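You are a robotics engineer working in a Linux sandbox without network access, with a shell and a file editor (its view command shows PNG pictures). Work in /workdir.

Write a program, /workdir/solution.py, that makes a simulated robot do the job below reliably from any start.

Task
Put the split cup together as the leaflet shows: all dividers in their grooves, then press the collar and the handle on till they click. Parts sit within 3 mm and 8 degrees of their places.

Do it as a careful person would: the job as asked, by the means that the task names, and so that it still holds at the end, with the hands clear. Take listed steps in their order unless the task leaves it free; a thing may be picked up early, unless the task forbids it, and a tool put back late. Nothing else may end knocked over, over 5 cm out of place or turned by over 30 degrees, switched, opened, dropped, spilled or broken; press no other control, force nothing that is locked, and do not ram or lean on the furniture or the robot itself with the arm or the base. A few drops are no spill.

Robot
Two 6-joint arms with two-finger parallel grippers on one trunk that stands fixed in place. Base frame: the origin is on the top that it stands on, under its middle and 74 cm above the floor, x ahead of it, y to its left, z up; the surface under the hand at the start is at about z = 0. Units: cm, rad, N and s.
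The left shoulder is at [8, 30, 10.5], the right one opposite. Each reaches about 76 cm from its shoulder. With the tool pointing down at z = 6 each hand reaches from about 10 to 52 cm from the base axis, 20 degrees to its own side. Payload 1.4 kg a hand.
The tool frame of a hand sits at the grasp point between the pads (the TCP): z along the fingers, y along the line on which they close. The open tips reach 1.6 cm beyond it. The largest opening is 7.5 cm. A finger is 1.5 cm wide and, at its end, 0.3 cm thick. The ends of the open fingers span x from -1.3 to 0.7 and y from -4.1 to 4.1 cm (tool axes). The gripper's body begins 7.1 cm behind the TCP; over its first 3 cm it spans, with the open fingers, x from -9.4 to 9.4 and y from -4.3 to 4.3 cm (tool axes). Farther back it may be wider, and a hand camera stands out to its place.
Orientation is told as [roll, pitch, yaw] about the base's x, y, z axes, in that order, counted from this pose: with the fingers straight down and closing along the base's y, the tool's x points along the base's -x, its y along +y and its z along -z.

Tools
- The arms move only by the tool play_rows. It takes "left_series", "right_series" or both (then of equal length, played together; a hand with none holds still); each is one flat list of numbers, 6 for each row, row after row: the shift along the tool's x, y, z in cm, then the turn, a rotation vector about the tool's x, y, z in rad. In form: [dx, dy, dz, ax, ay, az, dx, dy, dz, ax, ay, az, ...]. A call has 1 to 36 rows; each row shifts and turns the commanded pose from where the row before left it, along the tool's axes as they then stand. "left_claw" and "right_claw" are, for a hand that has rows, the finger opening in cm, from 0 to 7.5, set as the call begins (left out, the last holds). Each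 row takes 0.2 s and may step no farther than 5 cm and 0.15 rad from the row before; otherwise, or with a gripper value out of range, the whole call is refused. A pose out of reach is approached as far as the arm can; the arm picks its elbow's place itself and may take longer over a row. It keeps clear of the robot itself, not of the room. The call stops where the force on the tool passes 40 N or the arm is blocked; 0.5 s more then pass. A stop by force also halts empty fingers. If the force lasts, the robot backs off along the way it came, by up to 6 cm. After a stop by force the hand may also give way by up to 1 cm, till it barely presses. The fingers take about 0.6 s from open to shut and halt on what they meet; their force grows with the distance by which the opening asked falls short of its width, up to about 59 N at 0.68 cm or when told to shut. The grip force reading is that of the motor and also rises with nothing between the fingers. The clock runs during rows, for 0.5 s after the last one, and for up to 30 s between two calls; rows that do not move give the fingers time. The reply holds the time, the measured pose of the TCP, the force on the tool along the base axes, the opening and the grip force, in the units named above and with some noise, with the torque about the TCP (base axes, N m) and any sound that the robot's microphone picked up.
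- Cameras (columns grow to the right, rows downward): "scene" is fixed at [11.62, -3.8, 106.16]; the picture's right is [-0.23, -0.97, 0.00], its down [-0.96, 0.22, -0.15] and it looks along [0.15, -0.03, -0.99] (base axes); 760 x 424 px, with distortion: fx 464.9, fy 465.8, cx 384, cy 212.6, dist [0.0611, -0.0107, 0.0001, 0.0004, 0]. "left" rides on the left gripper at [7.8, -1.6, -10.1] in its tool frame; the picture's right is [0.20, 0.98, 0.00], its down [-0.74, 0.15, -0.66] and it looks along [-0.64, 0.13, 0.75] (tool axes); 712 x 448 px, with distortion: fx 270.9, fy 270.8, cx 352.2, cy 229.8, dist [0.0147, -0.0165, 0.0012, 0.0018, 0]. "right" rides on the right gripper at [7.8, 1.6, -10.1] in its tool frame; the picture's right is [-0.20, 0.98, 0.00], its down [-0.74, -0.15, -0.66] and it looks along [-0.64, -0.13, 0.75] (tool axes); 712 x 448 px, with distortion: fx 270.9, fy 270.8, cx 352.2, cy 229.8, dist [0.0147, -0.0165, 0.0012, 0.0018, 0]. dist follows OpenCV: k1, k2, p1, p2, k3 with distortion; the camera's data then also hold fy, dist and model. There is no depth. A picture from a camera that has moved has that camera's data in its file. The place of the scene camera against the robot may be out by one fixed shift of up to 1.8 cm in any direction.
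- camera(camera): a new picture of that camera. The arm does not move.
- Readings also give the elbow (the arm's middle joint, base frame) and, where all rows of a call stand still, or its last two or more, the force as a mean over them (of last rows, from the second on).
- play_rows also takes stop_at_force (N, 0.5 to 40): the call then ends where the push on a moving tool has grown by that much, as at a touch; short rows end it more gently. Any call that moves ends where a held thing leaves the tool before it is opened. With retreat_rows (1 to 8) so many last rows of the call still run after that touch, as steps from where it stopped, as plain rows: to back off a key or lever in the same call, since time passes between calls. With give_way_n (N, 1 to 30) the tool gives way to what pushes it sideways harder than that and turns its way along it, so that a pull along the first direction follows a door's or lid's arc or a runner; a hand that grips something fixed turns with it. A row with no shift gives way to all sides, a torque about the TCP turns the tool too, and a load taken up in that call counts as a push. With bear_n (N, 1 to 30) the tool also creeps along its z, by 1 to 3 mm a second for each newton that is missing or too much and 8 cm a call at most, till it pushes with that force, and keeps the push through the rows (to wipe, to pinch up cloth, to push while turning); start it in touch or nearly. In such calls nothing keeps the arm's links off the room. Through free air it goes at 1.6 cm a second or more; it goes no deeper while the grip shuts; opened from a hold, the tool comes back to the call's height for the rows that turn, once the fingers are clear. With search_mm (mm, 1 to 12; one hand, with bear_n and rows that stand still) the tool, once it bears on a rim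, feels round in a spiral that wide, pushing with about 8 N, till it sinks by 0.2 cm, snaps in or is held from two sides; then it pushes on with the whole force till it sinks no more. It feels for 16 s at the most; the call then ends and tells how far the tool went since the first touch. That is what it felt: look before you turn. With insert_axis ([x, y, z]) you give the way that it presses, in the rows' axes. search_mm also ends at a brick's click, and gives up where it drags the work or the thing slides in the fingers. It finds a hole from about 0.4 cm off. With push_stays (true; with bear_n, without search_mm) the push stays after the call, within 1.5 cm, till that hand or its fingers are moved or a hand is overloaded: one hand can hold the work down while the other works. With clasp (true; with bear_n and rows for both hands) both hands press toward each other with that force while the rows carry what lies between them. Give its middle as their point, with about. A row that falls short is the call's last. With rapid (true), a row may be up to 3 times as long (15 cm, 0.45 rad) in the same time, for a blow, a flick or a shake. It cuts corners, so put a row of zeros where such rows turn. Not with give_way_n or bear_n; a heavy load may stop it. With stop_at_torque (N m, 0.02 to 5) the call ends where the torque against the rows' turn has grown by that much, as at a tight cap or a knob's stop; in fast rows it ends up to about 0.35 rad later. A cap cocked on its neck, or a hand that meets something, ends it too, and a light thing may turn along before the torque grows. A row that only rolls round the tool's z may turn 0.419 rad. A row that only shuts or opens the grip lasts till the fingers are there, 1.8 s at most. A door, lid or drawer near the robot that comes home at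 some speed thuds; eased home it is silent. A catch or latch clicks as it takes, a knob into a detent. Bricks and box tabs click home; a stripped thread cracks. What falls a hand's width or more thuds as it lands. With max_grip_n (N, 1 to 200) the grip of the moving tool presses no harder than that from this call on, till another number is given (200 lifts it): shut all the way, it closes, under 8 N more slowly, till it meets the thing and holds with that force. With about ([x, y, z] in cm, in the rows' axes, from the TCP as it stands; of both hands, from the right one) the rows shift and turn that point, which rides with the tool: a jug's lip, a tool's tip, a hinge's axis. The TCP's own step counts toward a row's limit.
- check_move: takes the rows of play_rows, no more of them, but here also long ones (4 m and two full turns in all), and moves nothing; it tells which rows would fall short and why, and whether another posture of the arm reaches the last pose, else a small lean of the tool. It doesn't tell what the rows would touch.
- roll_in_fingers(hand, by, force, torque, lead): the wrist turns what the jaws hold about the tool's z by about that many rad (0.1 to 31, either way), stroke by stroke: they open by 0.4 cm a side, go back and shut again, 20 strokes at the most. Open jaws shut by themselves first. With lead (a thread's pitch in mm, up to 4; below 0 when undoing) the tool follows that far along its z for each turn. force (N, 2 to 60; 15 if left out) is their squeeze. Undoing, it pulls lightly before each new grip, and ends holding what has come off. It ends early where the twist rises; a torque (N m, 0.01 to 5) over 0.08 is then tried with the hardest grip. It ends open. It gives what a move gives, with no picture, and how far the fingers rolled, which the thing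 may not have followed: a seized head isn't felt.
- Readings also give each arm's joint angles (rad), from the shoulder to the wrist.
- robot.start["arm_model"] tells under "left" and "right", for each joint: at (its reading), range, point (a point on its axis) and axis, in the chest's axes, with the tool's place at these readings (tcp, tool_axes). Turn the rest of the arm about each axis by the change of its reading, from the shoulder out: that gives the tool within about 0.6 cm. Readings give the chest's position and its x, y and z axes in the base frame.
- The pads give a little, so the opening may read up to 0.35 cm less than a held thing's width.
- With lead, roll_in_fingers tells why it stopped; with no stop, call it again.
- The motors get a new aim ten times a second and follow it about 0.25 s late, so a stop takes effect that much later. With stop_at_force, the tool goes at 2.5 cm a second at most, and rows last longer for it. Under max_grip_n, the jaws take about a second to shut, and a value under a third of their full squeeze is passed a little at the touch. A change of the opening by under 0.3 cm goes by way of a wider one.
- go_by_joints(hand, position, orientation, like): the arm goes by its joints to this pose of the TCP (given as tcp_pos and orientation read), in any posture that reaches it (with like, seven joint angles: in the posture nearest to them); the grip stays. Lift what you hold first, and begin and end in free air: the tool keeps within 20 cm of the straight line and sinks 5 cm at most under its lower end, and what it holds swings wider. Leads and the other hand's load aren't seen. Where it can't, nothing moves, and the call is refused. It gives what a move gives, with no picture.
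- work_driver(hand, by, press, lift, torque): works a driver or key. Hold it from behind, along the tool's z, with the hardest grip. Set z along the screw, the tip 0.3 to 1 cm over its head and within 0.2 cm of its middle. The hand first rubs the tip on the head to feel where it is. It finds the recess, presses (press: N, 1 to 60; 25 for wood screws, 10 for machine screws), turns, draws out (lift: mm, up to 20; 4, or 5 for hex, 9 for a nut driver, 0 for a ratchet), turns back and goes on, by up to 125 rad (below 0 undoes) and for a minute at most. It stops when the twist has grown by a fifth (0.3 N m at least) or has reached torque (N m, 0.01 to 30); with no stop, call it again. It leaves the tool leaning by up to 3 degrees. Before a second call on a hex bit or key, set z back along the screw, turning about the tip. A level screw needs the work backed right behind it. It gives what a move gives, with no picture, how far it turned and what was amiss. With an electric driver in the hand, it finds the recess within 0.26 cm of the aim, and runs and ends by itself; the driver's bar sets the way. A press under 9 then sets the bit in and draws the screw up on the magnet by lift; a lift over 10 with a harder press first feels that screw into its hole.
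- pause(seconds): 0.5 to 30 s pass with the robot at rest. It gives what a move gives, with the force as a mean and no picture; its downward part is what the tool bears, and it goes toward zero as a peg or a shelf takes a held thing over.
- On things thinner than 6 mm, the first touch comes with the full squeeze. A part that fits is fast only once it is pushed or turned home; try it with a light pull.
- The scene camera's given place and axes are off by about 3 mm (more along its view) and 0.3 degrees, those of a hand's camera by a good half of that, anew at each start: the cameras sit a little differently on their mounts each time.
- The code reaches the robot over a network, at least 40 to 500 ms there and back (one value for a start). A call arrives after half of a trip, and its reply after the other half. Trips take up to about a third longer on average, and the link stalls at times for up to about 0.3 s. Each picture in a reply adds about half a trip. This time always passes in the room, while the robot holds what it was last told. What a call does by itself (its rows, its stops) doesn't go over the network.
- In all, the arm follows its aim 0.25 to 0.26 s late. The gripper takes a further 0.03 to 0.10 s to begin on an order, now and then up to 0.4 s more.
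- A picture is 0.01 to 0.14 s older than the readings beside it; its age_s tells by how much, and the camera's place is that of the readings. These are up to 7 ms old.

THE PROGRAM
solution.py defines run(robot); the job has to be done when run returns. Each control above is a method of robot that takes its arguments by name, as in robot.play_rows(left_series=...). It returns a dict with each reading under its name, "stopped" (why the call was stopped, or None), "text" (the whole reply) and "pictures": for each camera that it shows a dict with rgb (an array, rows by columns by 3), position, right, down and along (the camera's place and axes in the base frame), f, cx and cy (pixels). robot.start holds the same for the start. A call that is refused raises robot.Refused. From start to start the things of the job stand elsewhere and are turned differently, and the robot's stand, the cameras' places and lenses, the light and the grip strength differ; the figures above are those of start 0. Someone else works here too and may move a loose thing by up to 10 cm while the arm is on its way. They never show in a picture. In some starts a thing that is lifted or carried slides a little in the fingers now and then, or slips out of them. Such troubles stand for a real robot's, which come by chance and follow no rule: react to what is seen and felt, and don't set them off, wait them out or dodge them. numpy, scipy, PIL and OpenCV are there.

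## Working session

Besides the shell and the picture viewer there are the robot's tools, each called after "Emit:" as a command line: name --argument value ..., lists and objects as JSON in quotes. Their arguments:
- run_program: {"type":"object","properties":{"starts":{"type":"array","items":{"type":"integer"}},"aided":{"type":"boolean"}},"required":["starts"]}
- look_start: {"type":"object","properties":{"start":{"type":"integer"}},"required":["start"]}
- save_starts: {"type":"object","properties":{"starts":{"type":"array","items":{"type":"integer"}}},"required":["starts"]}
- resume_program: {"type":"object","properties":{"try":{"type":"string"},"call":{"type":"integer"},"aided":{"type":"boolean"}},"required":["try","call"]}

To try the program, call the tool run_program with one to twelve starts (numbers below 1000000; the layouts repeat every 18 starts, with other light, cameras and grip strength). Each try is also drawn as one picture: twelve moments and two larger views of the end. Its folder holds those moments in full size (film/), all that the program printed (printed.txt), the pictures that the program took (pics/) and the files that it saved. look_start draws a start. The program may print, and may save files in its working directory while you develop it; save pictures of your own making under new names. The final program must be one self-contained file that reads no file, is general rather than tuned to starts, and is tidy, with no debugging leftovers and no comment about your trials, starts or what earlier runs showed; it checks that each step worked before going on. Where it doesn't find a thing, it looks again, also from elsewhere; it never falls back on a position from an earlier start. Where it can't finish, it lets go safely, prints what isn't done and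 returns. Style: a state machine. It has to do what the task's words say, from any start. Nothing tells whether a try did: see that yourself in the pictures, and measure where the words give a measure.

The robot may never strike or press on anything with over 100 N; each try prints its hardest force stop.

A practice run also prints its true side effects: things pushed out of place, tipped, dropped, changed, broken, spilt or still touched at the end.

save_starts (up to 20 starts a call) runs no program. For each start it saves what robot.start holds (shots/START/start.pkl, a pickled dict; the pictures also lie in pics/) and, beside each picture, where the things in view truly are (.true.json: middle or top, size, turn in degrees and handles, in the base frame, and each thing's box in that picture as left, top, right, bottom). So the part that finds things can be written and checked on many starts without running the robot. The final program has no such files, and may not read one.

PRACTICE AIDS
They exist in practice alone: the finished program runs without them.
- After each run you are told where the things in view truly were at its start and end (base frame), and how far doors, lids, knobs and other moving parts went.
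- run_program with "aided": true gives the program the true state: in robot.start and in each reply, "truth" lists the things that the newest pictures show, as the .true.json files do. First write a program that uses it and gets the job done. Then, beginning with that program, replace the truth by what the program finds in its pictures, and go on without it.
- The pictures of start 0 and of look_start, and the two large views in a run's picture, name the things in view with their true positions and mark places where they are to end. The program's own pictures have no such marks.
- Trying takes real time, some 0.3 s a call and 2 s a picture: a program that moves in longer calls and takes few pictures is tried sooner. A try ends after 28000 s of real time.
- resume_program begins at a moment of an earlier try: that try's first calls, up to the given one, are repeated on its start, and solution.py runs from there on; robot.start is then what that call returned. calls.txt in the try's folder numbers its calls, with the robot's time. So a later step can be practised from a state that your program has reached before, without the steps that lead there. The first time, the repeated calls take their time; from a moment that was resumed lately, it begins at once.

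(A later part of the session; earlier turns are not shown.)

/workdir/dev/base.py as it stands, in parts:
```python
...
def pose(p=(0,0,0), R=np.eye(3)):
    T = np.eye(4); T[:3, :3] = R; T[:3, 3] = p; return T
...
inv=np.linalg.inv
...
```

```bash
cd /workdir/runs/003_start8; head -50 printed.txt | cut -c1-150; cat > /workdir/dev/mont.py <<'EOF'
import cv2,sys,numpy as np
# usage: mont.py out cols scale names...
out,cols,sc=sys.argv[1],int(sys.argv[2]),float(sys.argv[3])
a=[]
for n in sys.argv[4:]:
    i=cv2.imread(n if n.endswith('.png') else n+'.png')
    i=np.clip(255*(i/255.)**0.7,0,255).astype(np.uint8)
    if i.shape[1]==712: i=i[::-1,::-1]
    i=cv2.resize(i,(int(712*sc),int(448*sc)),interpolation=cv2.INTER_AREA)
    cv2.putText(i,n[-22:],(3,15),0,0.5,(0,255,255));a.append(i)
while len(a)%cols:a.append(a[0]*0)
cv2.imwrite(out,np.vstack([np.hstack(a[j:j+cols]) for j in range(0,len(a),cols)]))
EOF
python3 /workdir/dev/mont.py /tmp/a.png 3 0.66 cup_*.png;python3 /workdir/dev/mont.py /tmp/b.png 3 0.66 div_*.png grip_r*.png grip_l3 grip_l4
```

```text
cup_a [ 0.613  0.186 -0.104 -0.254  0.03   0.169] [-0.002 -0.006  0.008 -0.005 -0.002 -0.   ]
cup_b [ 0.871  0.342 -0.18  -0.229  0.056  0.698] [-0.004 -0.007  0.007 -0.005  0.002 -0.003]
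cup_c [ 0.824  0.283 -0.05  -0.233 -0.     0.747] [ 0.007  0.007 -0.007 -0.001  0.002 -0.005]
cup_d [ 0.75   0.187  0.07  -0.256 -0.     0.821] [ 0.006  0.001 -0.005  0.004  0.002 -0.006]
cup_e [ 0.589  0.413 -0.226 -0.187 -0.    -0.589] [ 0.004  0.002 -0.001 -0.    -0.     0.001]
cup_f [ 0.539  0.224  0.024 -0.248 -0.    -0.539] [ 0.004  0.012 -0.015  0.008 -0.    -0.004]
skip cup_g 0.006516997557359572
cup_h [ 0.445  0.192  0.064 -0.255 -0.    -1.231] [ 0.004  0.007 -0.006  0.003 -0.     0.002]
cup_i [ 0.49  -0.011  0.285 -0.275 -0.    -1.886] [-0.003  0.009 -0.013  0.006 -0.     0.003]
skip cup_j -0.07907246625164827
cup_k [ 0.581  0.007  0.209 -0.313  0.146  0.982] [-0.002 -0.002  0.     0.002 -0.004 -0.005]
cup_l [ 0.52  -0.016  0.43  -0.502  0.151  1.044] [ 0.005  0.013 -0.01   0.008 -0.007 -0.006]
han_0 [ 0.41  -0.093  0.564 -0.47  -0.     1.161] [ 0.007  0.007 -0.006 -0.006  0.004 -0.004]
han_1 [ 0.282  0.045  0.429 -0.474 -0.     0.503] [ 0.008  0.     0.     0.006 -0.002  0.   ]
han_2 [ 0.112  0.081  0.391 -0.472 -0.    -0.112] [ 0.007 -0.001  0.003  0.002 -0.002 -0.   ]
han_3 [-0.05   0.005  0.47  -0.475 -0.    -0.736] [ 0.006  0.004 -0.004  0.002 -0.003  0.001]
han_4 [-0.144 -0.163  0.624 -0.461 -0.    -1.427] [ 0.003  0.008 -0.012  0.002 -0.     0.006]
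han_5 [ 0.095  0.364  0.161 -0.265  0.025 -0.092] [-0.001 -0.006  0.005 -0.002 -0.004 -0.006]
han_6 [ 0.092  0.203  0.01  -0.214 -0.    -0.092] [ 0.002 -0.001 -0.    -0.003  0.004 -0.002]
col_0 [ 0.395  0.675 -0.563 -0.2   -0.004 -0.046] [-0.002 -0.014  0.015  0.001  0.004 -0.001]
skip col_1 -0.06051925219012011
col_2 [ 0.519  0.836 -0.708 -0.128 -0.     0.703] [-0.002 -0.002 -0.004  0.006 -0.    -0.005]
col_3 [ 0.579  0.595 -0.302 -0.293 -0.     1.428] [-0.     0.011 -0.01   0.008 -0.    -0.007]
col_4 [ 0.284  0.788 -0.704 -0.084 -0.    -0.808] [ 0.002 -0.004 -0.001  0.    -0.002 -0.   ]
col_5 [ 0.22   0.494 -0.225 -0.269 -0.    -1.616] [ 0.002  0.002 -0.002  0.002 -0.     0.002]
pre [ 0.297 -0.151  0.257 -0.391  0.742  1.162] [ 0.003 -0.001 -0.002  0.002 -0.006 -0.01 ]
div_a [-0.465 -0.066  0.125 -0.294  0.116  0.451] [ 0.002  0.005  0.    -0.008 -0.003 -0.001]
div_b [-0.5   -0.116  0.208 -0.245  0.083  0.494] [-0.001  0.001  0.003 -0.008  0.006  0.002]
div_c [-0.66  -0.363  0.441 -0.358  0.211  0.631] [ 0.009  0.003 -0.003  0.    -0.007 -0.01 ]
div_d [-0.999  0.     0.141 -0.336  0.292  0.97 ] [ 0.004 -0.005  0.005 -0.006 -0.008 -0.005]
div_e [-0.853  0.142 -0.075 -0.241  0.196  0.836] [-0.002 -0.008  0.007 -0.007  0.003  0.004]
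div_f [-0.643  0.046  0.015 -0.321 -0.037 -0.137] [-0.001  0.003  0.001 -0.002  0.004  0.004]
div_g [-0.615  0.03   0.003 -0.296 -0.352 -0.909] [ 0.002  0.007  0.004 -0.004 -0.     0.001]
grip_l [-0.827  0.009  0.017 -0.626 -0.126 -0.181] [ 0.001  0.005 -0.003  0.004 -0.    -0.004]
grip_l2 [-0.981  0.277 -0.324 -0.324  0.497  0.886] [ 0.002 -0.006  0.01  -0.01   0.002 -0.003]
x [-0.566 -0.247  0.24  -0.594  0.124  0.178] [-0.001  0.004 -0.003  0.004  0.006  0.007]
y [ 0.567 -0.036  0.148 -0.357  0.365  0.958] [-0.003 -0.004  0.005 -0.006  0.003  0.007]
1 [-0.032  8.198 -5.971  5.474  5.802  7.513] [-0.9, -1.0, -0.2] [0.04, -0.03, -0.05]
2 [ 1.615  7.974 -7.126 11.801 10.22   7.833] [-1.3, -0.5, -0.5] [-0.01, -0.05, -0.03]
3 [  5.515  11.675 -12.075  22.398  15.999  18.614] [-1.1, -0.9, 0.4] [-0.04, 0.01, -0.04]
4 [  9.113  11.371 -13.454  24.605  26.894  28.408] [4.1, 0.8, 2.6] [-0.04, -0.06, -0.01]
5 [  9.428  12.502 -12.882  26.916  31.683  31.517] [-0.4, -1.4, -0.4] [-0.03, -0.02, 0.0]
6 [ 12.75   14.93  -16.584  36.654  35.45   38.08 ] [-1.0, -1.9, -1.0] [0.01, -0.06, -0.02]
7 [ 17.923  15.746 -17.161  38.893  39.395  37.168] [-0.3, -1.5, -2.1] [-0.01, -0.05, 0.02]
8 [ 22.275  19.894 -19.998  46.798  44.516  46.792] [-0.8, -2.0, -1.4] [0.02, 0.02, -0.02]
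7 [ 20.317  22.323 -24.313  49.834  42.821  47.117] [-0.4, -0.3, -1.0] [0.03, 0.01, 0.05]
6 [ 17.547  21.8   -24.17   45.27   38.849  43.114] [-0.8, -0.5, -0.9] [-0.04, -0.01, 0.02]
5 [ 17.7    19.804 -21.288  35.9    31.823  30.58 ] [0.7, 0.1, 0.6] [0.02, 0.05, 0.03]
4 [ 15.356  19.134 -20.695  33.998  29.411  30.094] [0.4, 0.5, 1.1] [-0.01, 0.01, 0.02]
3 [  9.422  10.6   -10.808  20.002  22.941  22.539] [4.2, 2.7, 3.9] [-0.06, 0.11, -0.02]
```

View /tmp/a.png

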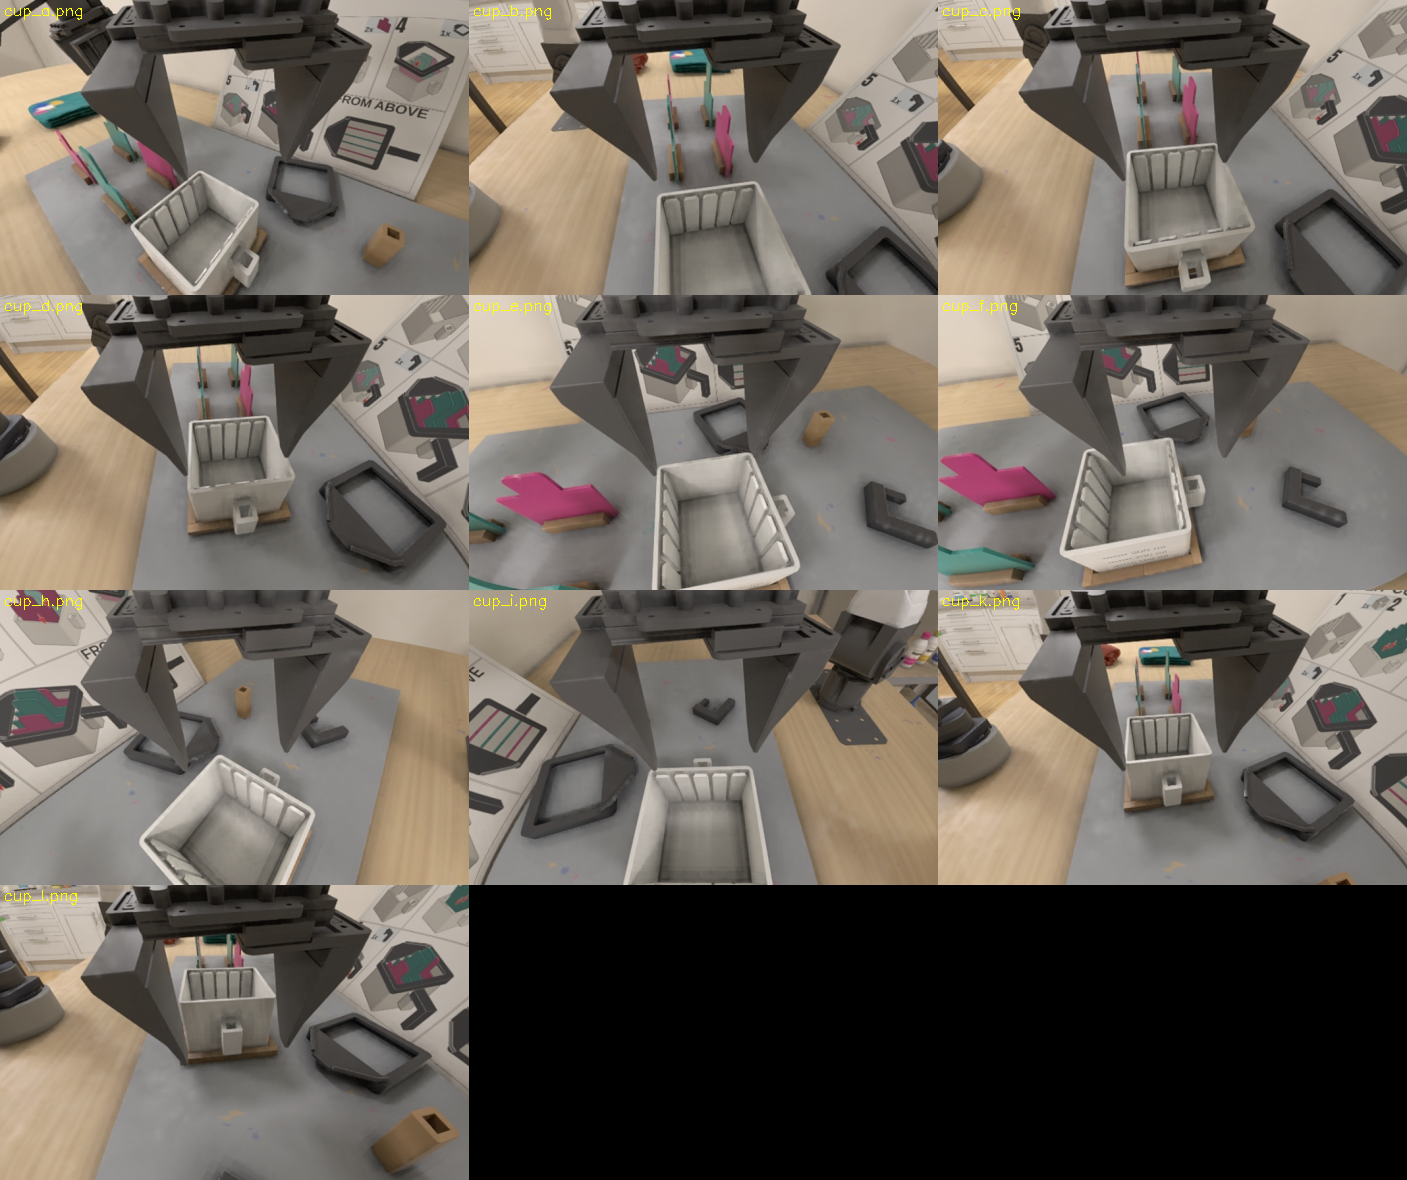

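View /tmp/b.png

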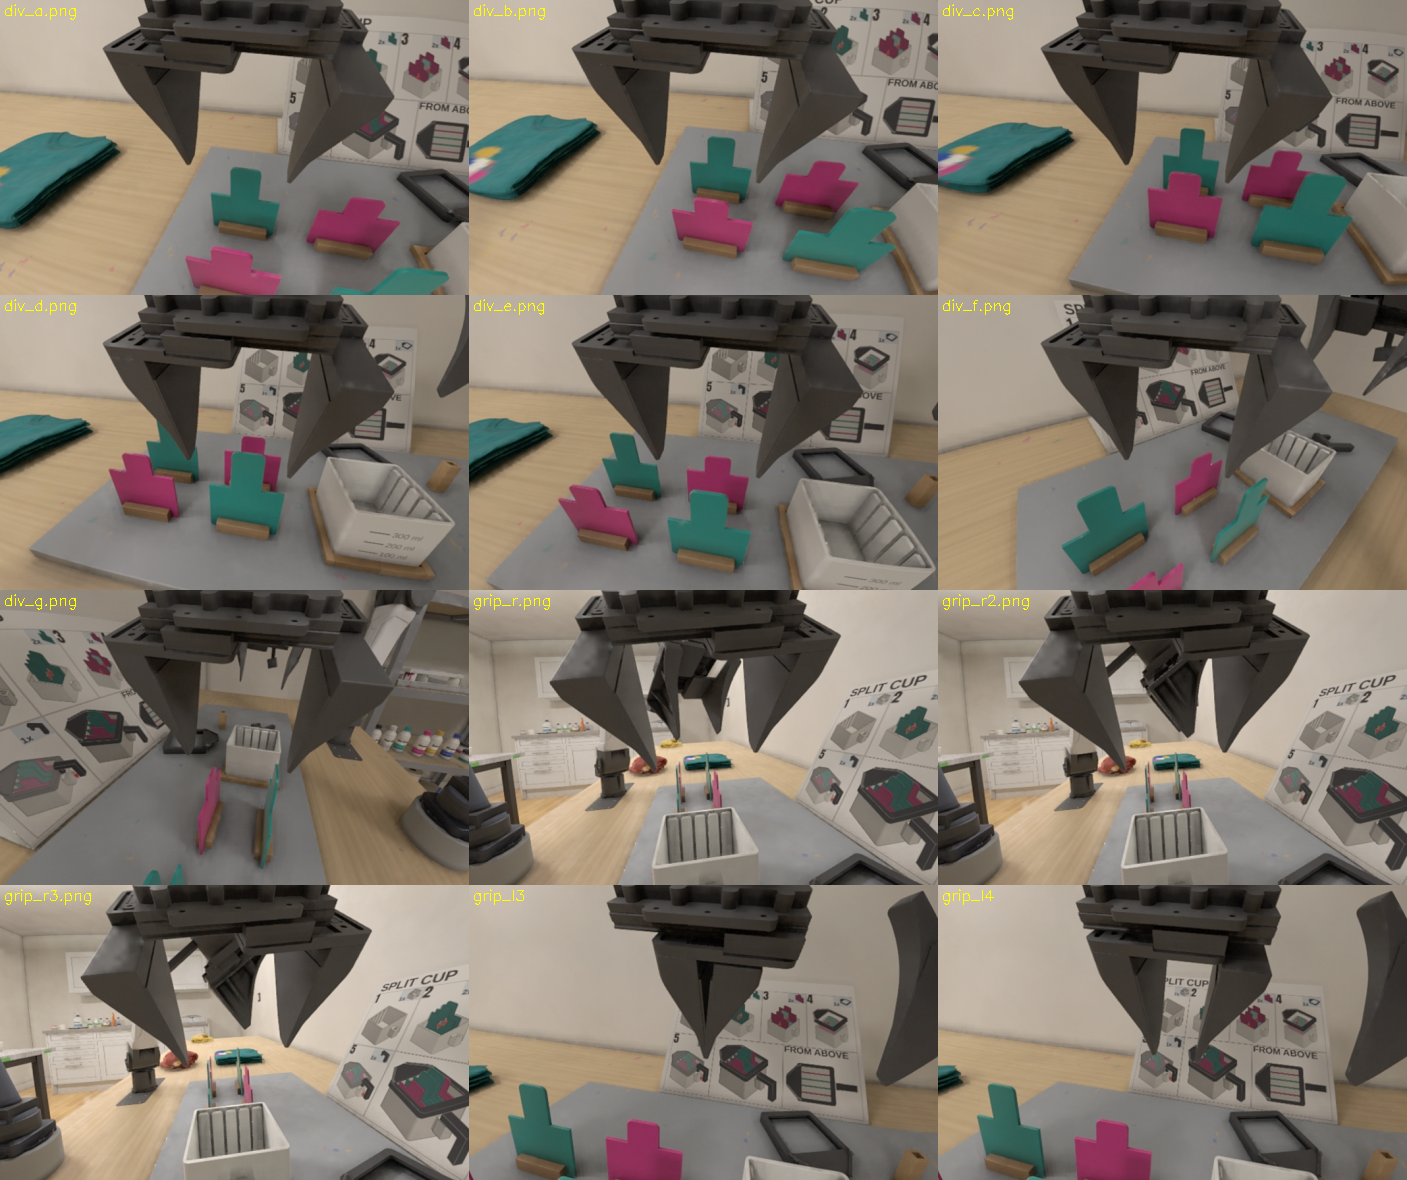

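```bash
cd /workdir/runs/003_start8; cat > /workdir/dev/crop.py <<'EOF'
import cv2,sys,numpy as np
# usage: crop.py out cols w h zoom gamma name:cx:cy ...   (coordinates in the 180-degree-turned picture)
out,cols,w,h,z,g=sys.argv[1],int(sys.argv[2]),int(sys.argv[3]),int(sys.argv[4]),float(sys.argv[5]),float(sys.argv[6])
a=[]
for n in sys.argv[7:]:
    n,cx,cy=n.split(':');cx=int(cx);cy=int(cy)
    i=cv2.imread(n if n.endswith('.png') else n+'.png')
    if i.shape[1]==712: i=i[::-1,::-1]
    i=cv2.copyMakeBorder(i,300,300,300,300,0)[cy+300-h//2:cy+300+h//2,cx+300-w//2:cx+300+w//2]
    i=cv2.resize(i,None,fx=z,fy=z,interpolation=cv2.INTER_CUBIC)
    i=np.clip(255*(i/255.)**0.8*g,0,255).astype(np.uint8)
    cv2.putText(i,n[-20:],(3,15),0,0.5,(0,255,255));a.append(i)
while len(a)%cols:a.append(a[0]*0)
cv2.imwrite(out,np.vstack([np.hstack(a[j:j+cols]) for j in range(0,len(a),cols)]))
EOF
python3 /workdir/dev/mont.py /tmp/a.png 3 0.66 han_[0-5].png col_*.png;python3 /workdir/dev/crop.py /tmp/b.png 2 230 200 3 1.0 cup_c:380:330 cup_i:355:350 cup_b:375:350 cup_h:350:355
```

```text
(no output)
```

View /tmp/a.png

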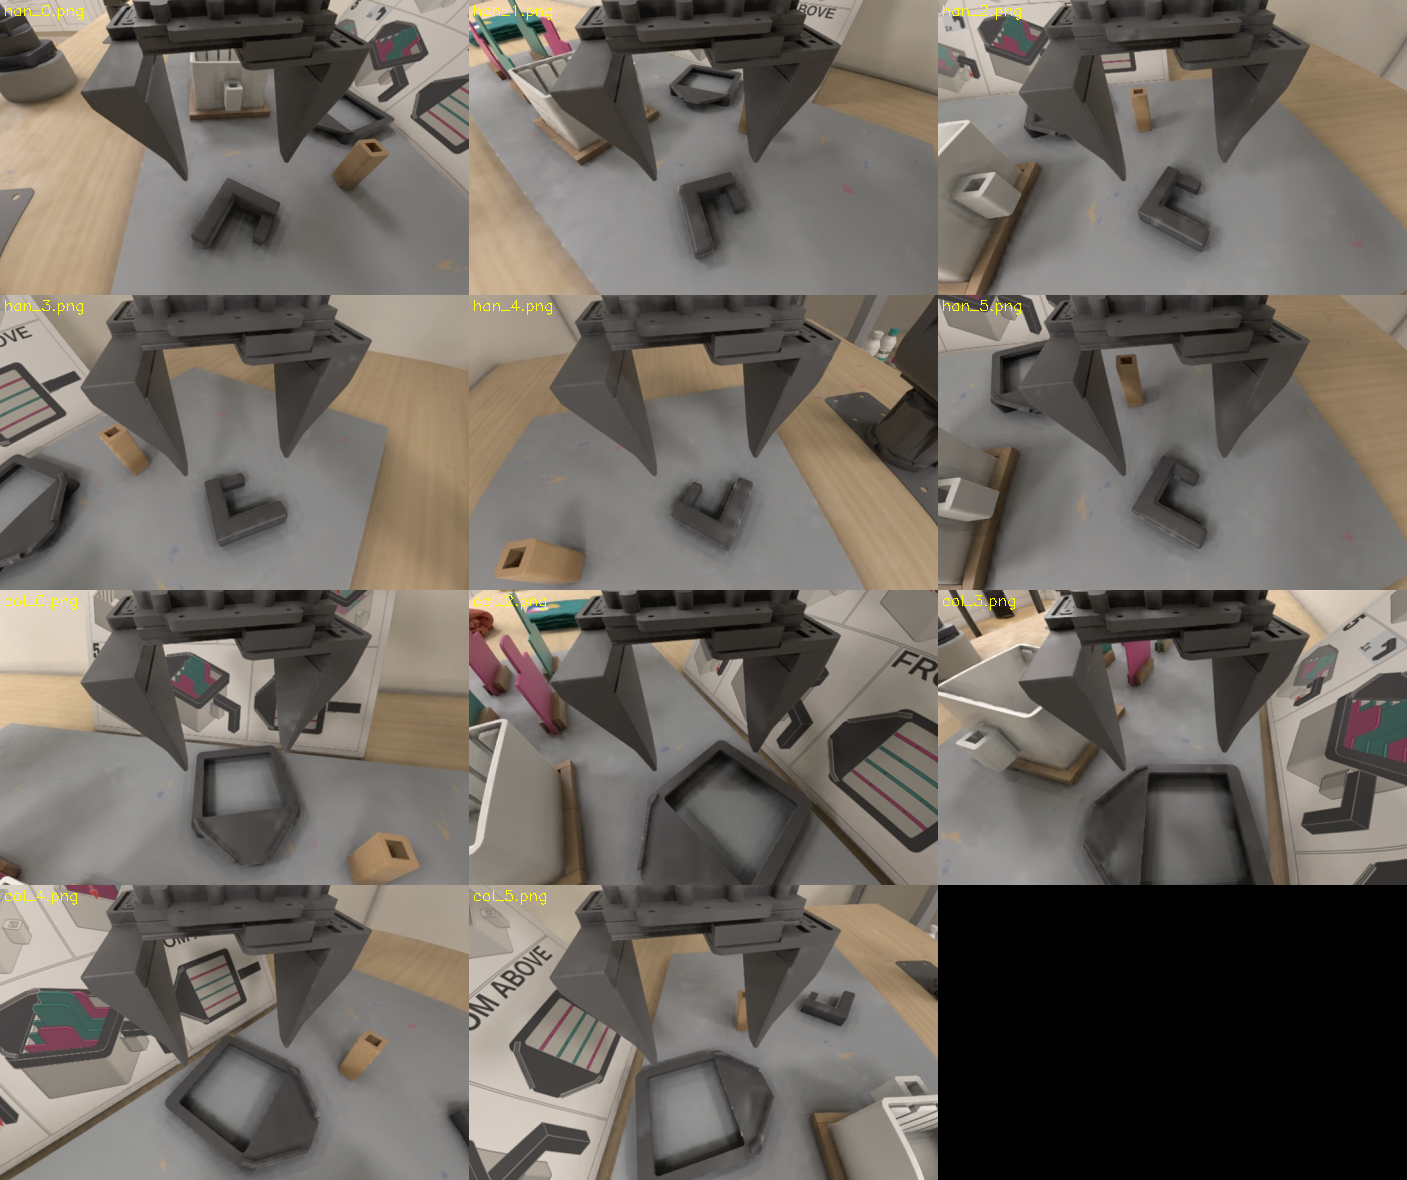

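View /tmp/b.png

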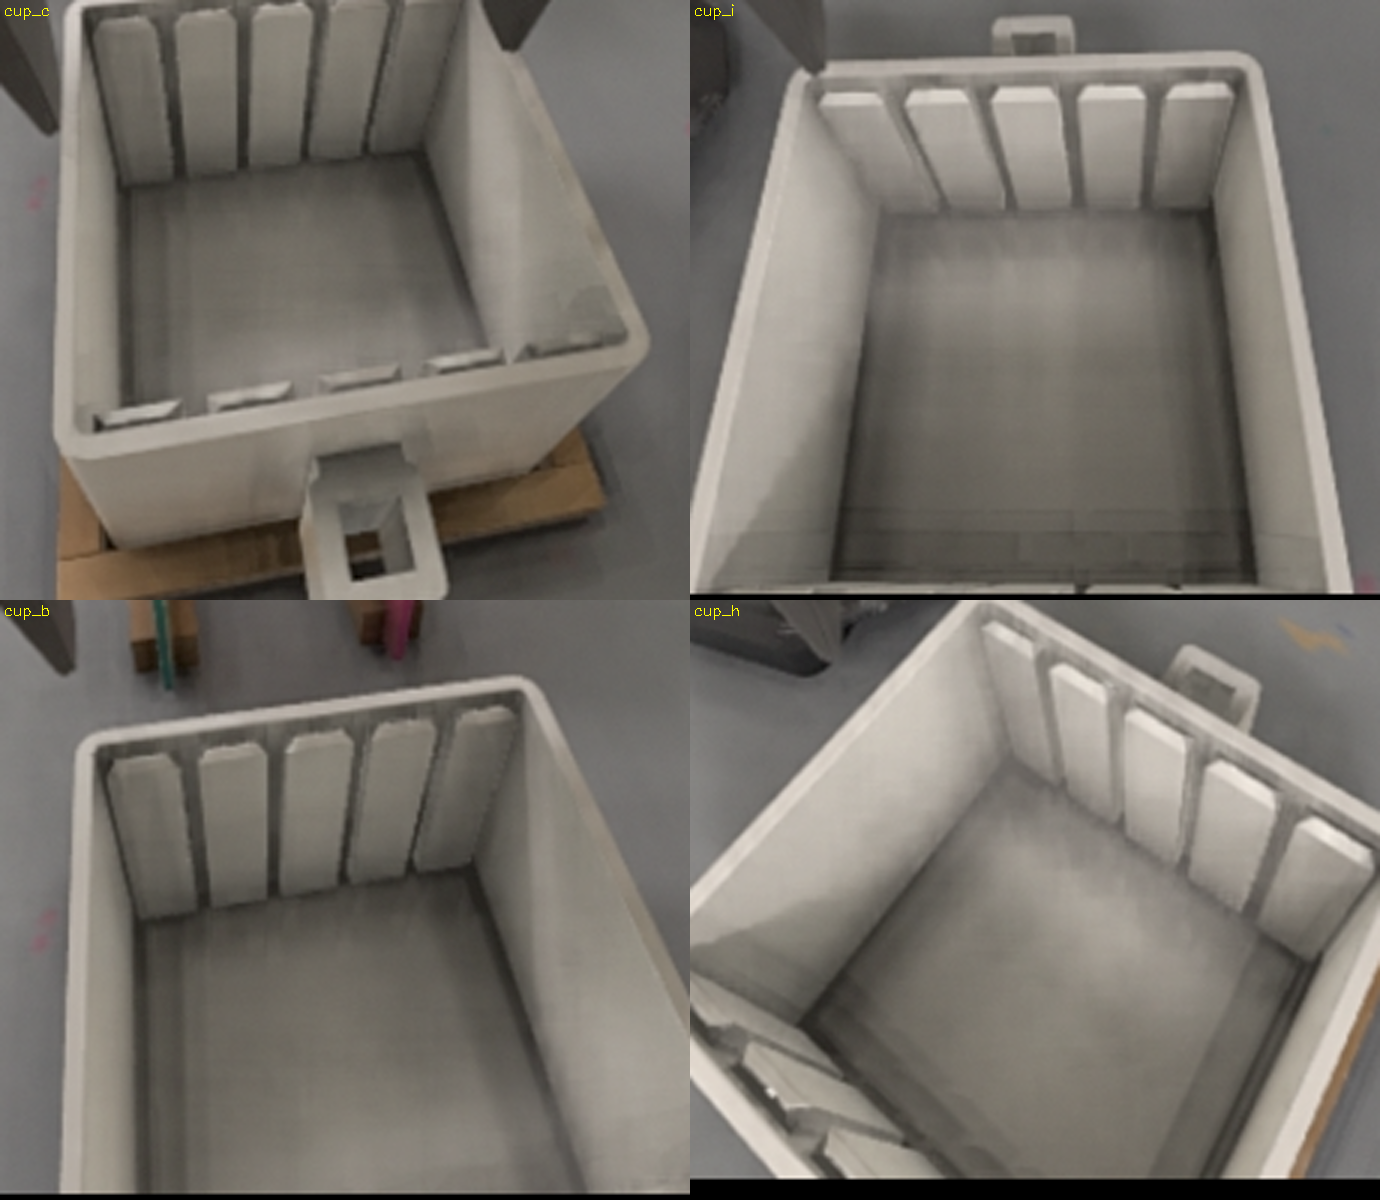

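```bash
cd /workdir/runs/003_start8; cat > /workdir/dev/grid.py <<'EOF'
import cv2,sys,numpy as np
# usage: grid.py out cols zoom gain name:x0:y0:x1:y1 (raw coordinates), same sizes
out,cols,z,g=sys.argv[1],int(sys.argv[2]),float(sys.argv[3]),float(sys.argv[4])
a=[]
for n in sys.argv[5:]:
    n,*b=n.split(':');x0,y0,x1,y1=map(int,b)
    i=cv2.imread(n if n.endswith('.png') else n+'.png')[y0:y1,x0:x1]
    i=cv2.resize(i,None,fx=z,fy=z,interpolation=cv2.INTER_CUBIC)
    i=np.clip(i*g,0,255).astype(np.uint8)
    st=20 if z<4 else 10
    for x in range(-(-x0//st)*st,x1,st):
        for y in range(-(-y0//st)*st,y1,st):
            cv2.circle(i,(int((x-x0+.5)*z),int((y-y0+.5)*z)),1,(0,255,255),-1)
        if x%(2*st)==0: cv2.putText(i,str(x),(int((x-x0+.5)*z)-12,10),0,0.4,(0,0,255))
    for y in range(-(-y0//st)*st,y1,st): cv2.putText(i,str(y),(0,int((y-y0+.5)*z)+4),0,0.4,(0,0,255))
    a.append(i)
while len(a)%cols:a.append(a[0]*0)
cv2.imwrite(out,np.vstack([np.hstack(a[j:j+cols]) for j in range(0,len(a),cols)]))
EOF
python3 /workdir/dev/grid.py /tmp/a.png 1 2.2 2.4 div_a:100:160:570:410 grip_l3:100:160:570:410; python3 /workdir/dev/grid.py /tmp/b.png 2 3.9 2.4 grip_r3:290:220:470:380 grip_r:290:220:470:380
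```

```text
(no output)
```

View /tmp/a.png

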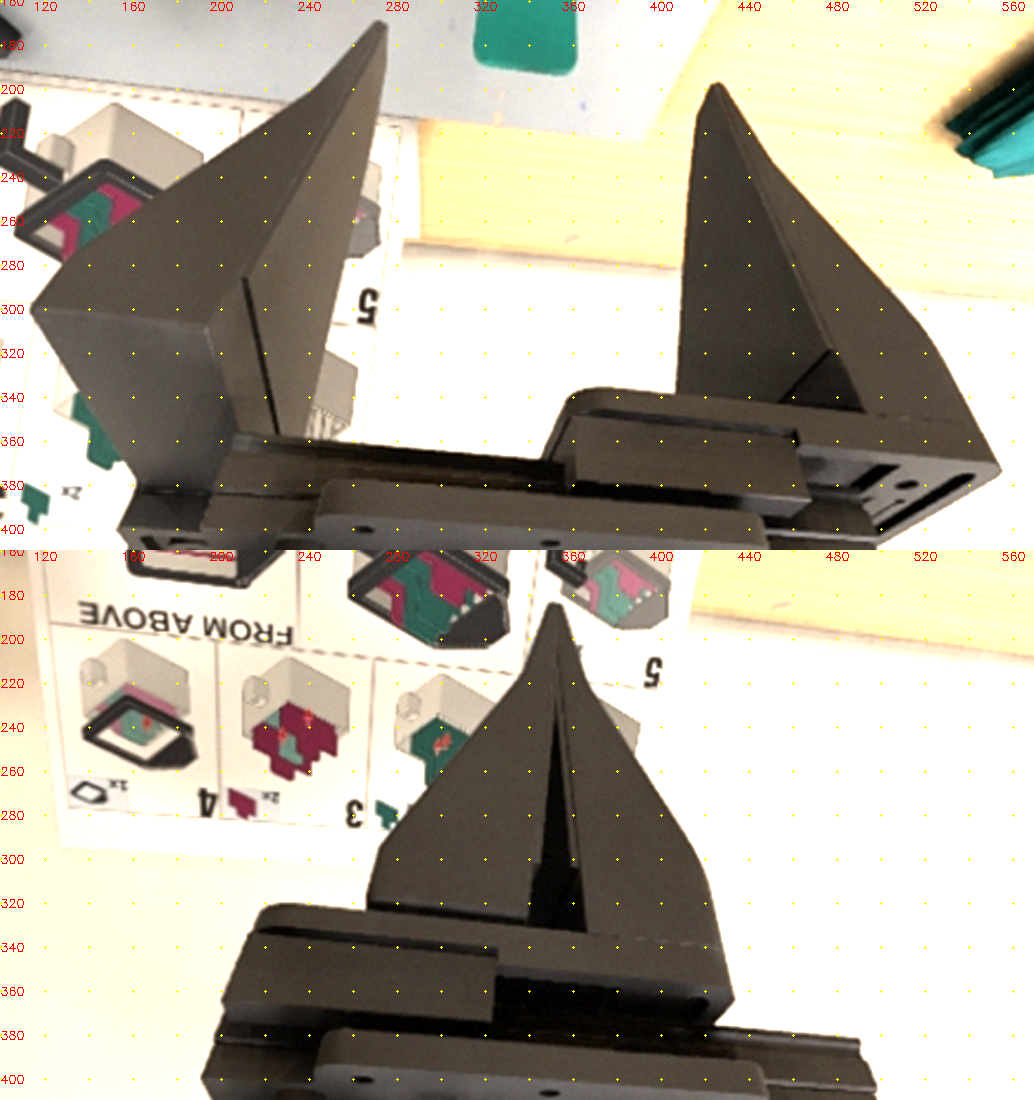

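View /tmp/b.png

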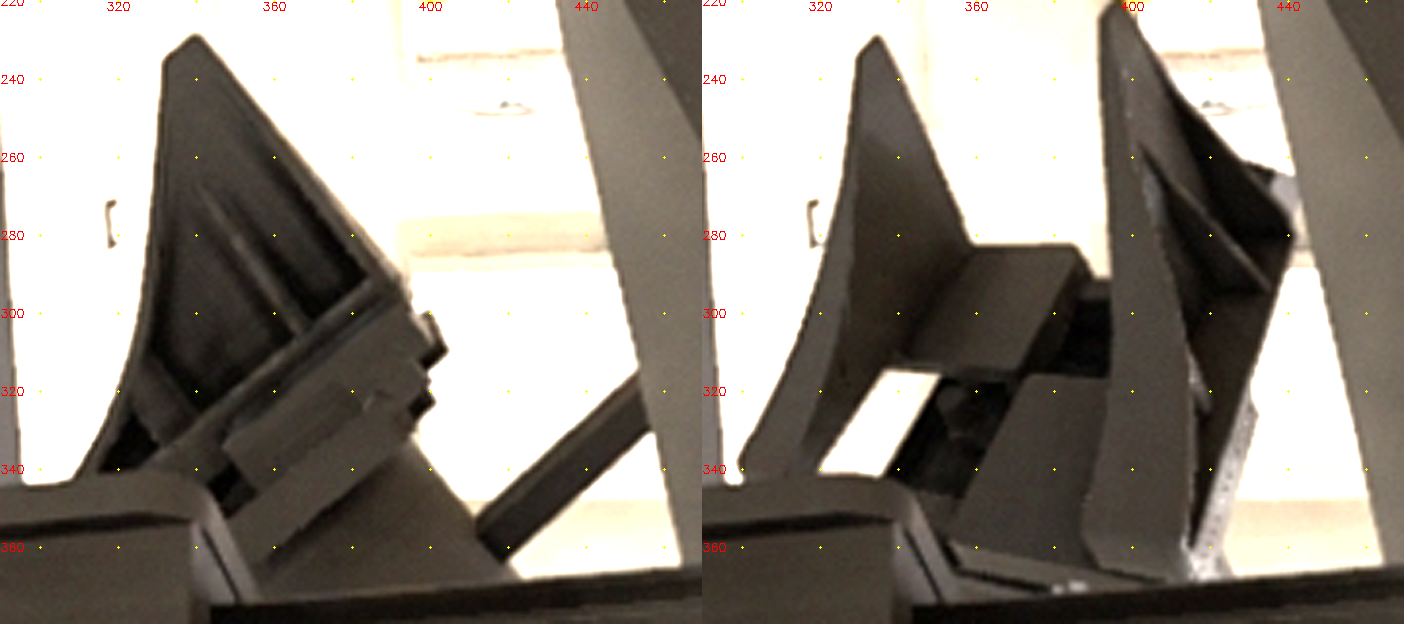

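```bash
cd /workdir/dev; cat > g1.py <<'EOF'
from base import *
log={l[0]:l for l in pickle.load(open('../runs/003_start8/log.pkl','rb'))}
def cam(n):
    p=log[n][1]; return pose(p['position'],np.c_[p['right'],p['down'],p['along']]),np.array([[p['f'],0,p['cx']],[0,p['fy'],p['cy']],[0,0,1]]),p['dist']
def ray(n,uv,frame):
    C,K,D=cam(n); C=inv(frame)@C
    x=cv2.undistortPoints(np.array([[uv]],float),K,D)[0,0]
    return C[:3,3],C[:3,:3]@[x[0],x[1],1]
def onp(n,uv,ax,val,frame=None):
    o,d=ray(n,uv,log[n][3] if frame is None else frame); return o+d*(val-o[ax])/d[ax]
print([ (n,log[n][4]) for n in ['div_a','grip_l3','grip_l4']])
print('A inner',[onp('div_a',uv,1,-3.74) for uv in [(274,170),(275,180),(262,245),(239,356),(211,286),(194,306),(207,356)]])
print('B inner',[onp('div_a',uv,1,3.74) for uv in [(423,197),(417,210),(410,280),(407,338),(477,319),(492,347)]])
def tri(a,b,dy):
    o1,d1=ray('div_a',a,log['div_a'][3]);o2,d2=ray('grip_l3',b,log['grip_l3'][3]);o2=o2+[0,dy,0]
    t=np.linalg.lstsq(np.c_[d1,-d2],o2-o1,rcond=None)[0]; return o1+t[0]*d1,np.linalg.norm(o1+t[0]*d1-o2-t[1]*d2)
print(tri((272,169),(351,184),-3.74),tri((425,197),(353,184),3.74),tri((240,203),(336,219),-3.74),tri((135,272),(272,296),-3.74),tri((450,235),(368,222),3.74),tri((521,311),(417,299),3.74),tri((555,373),(433,363),3.74),tri((360,337),(222,321),3.74))
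for uv in [(272,169),(255,188),(240,203),(200,228),(160,254),(135,272),(114,301)]: print(uv,onp('div_a',uv,0,0.7),onp('div_a',uv,0,1.2))
# side view of the closed left gripper from the right camera
Tl=log['grip_l3'][3]
print([onp('grip_r3',uv,1,0,Tl) for uv in [(340,229),(332,236),(330,270),(326,305),(310,342),(392,292),(404,308),(395,332),(423,366),(412,357),(453,320)]])
EOF
python3 g1.py
```

```text
[('div_a', 7.51), ('grip_l3', 0.01), ('grip_l4', 2.99)]
A inner [array([ 1.499, -3.74 ,  0.46 ]), array([ 0.834, -3.74 ,  0.728]), array([-0.975, -3.74 , -1.677]), array([-3.494, -3.74 , -5.301]), array([ 2.193, -3.74 , -6.196]), array([ 2.541, -3.74 , -6.944]), array([ 0.451, -3.74 , -7.021])]
B inner [array([0.573, 3.74 , 1.997]), array([-0.311,  3.74 ,  2.001]), array([-2.814,  3.74 , -0.912]), array([-4.401,  3.74 , -3.319]), array([ 1.108,  3.74 , -5.471]), array([ 1.276,  3.74 , -6.432])]
(array([ 1.047, -3.996,  1.269]), np.float64(0.023684425070998154)) (array([0.906, 3.607, 1.476]), np.float64(0.007944770120281261)) (array([ 0.972, -4.593, -1.501]), np.float64(0.014992289949964367)) (array([ 0.927, -6.281, -5.177]), np.float64(0.20950863890512608)) (array([ 0.754,  4.294, -1.082]), np.float64(0.016726373068585543)) (array([ 0.919,  5.729, -4.809]), np.float64(0.06325096251691428)) (array([ 0.892,  5.803, -6.814]), np.float64(0.06419519423210145)) (array([ 0.73 ,  0.089, -6.265]), np.float64(0.026541731495827784))
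(272, 169) [ 0.7   -4.119  1.851] [ 1.2   -3.942  1.013]
(255, 188) [ 0.7   -4.444  0.035] [ 1.2   -4.244 -0.675]
(240, 203) [ 0.7   -4.712 -1.161] [ 1.2   -4.493 -1.786]
(200, 228) [ 0.7   -5.532 -2.888] [ 1.2   -5.256 -3.391]
(160, 254) [ 0.7   -6.148 -4.254] [ 1.2   -5.828 -4.661]
(135, 272) [ 0.7   -6.435 -5.016] [ 1.2   -6.095 -5.369]
(114, 301) [ 0.7   -6.409 -5.978] [ 1.2   -6.07  -6.264]
[array([0.854, 0.   , 2.979]), array([-0.225,  0.   ,  3.043]), array([-2.726,  0.   ,  0.712]), array([-5.41 ,  0.   , -1.518]), array([-9.122,  0.   , -3.048]), array([ 0.299,  0.   , -4.992]), array([ 0.082,  0.   , -6.828]), array([-2.126,  0.   , -7.865]), array([ -2.351,   0.   , -11.758]), array([ -2.544,   0.   , -10.532]), array([  2.637,   0.   , -10.569])]
```

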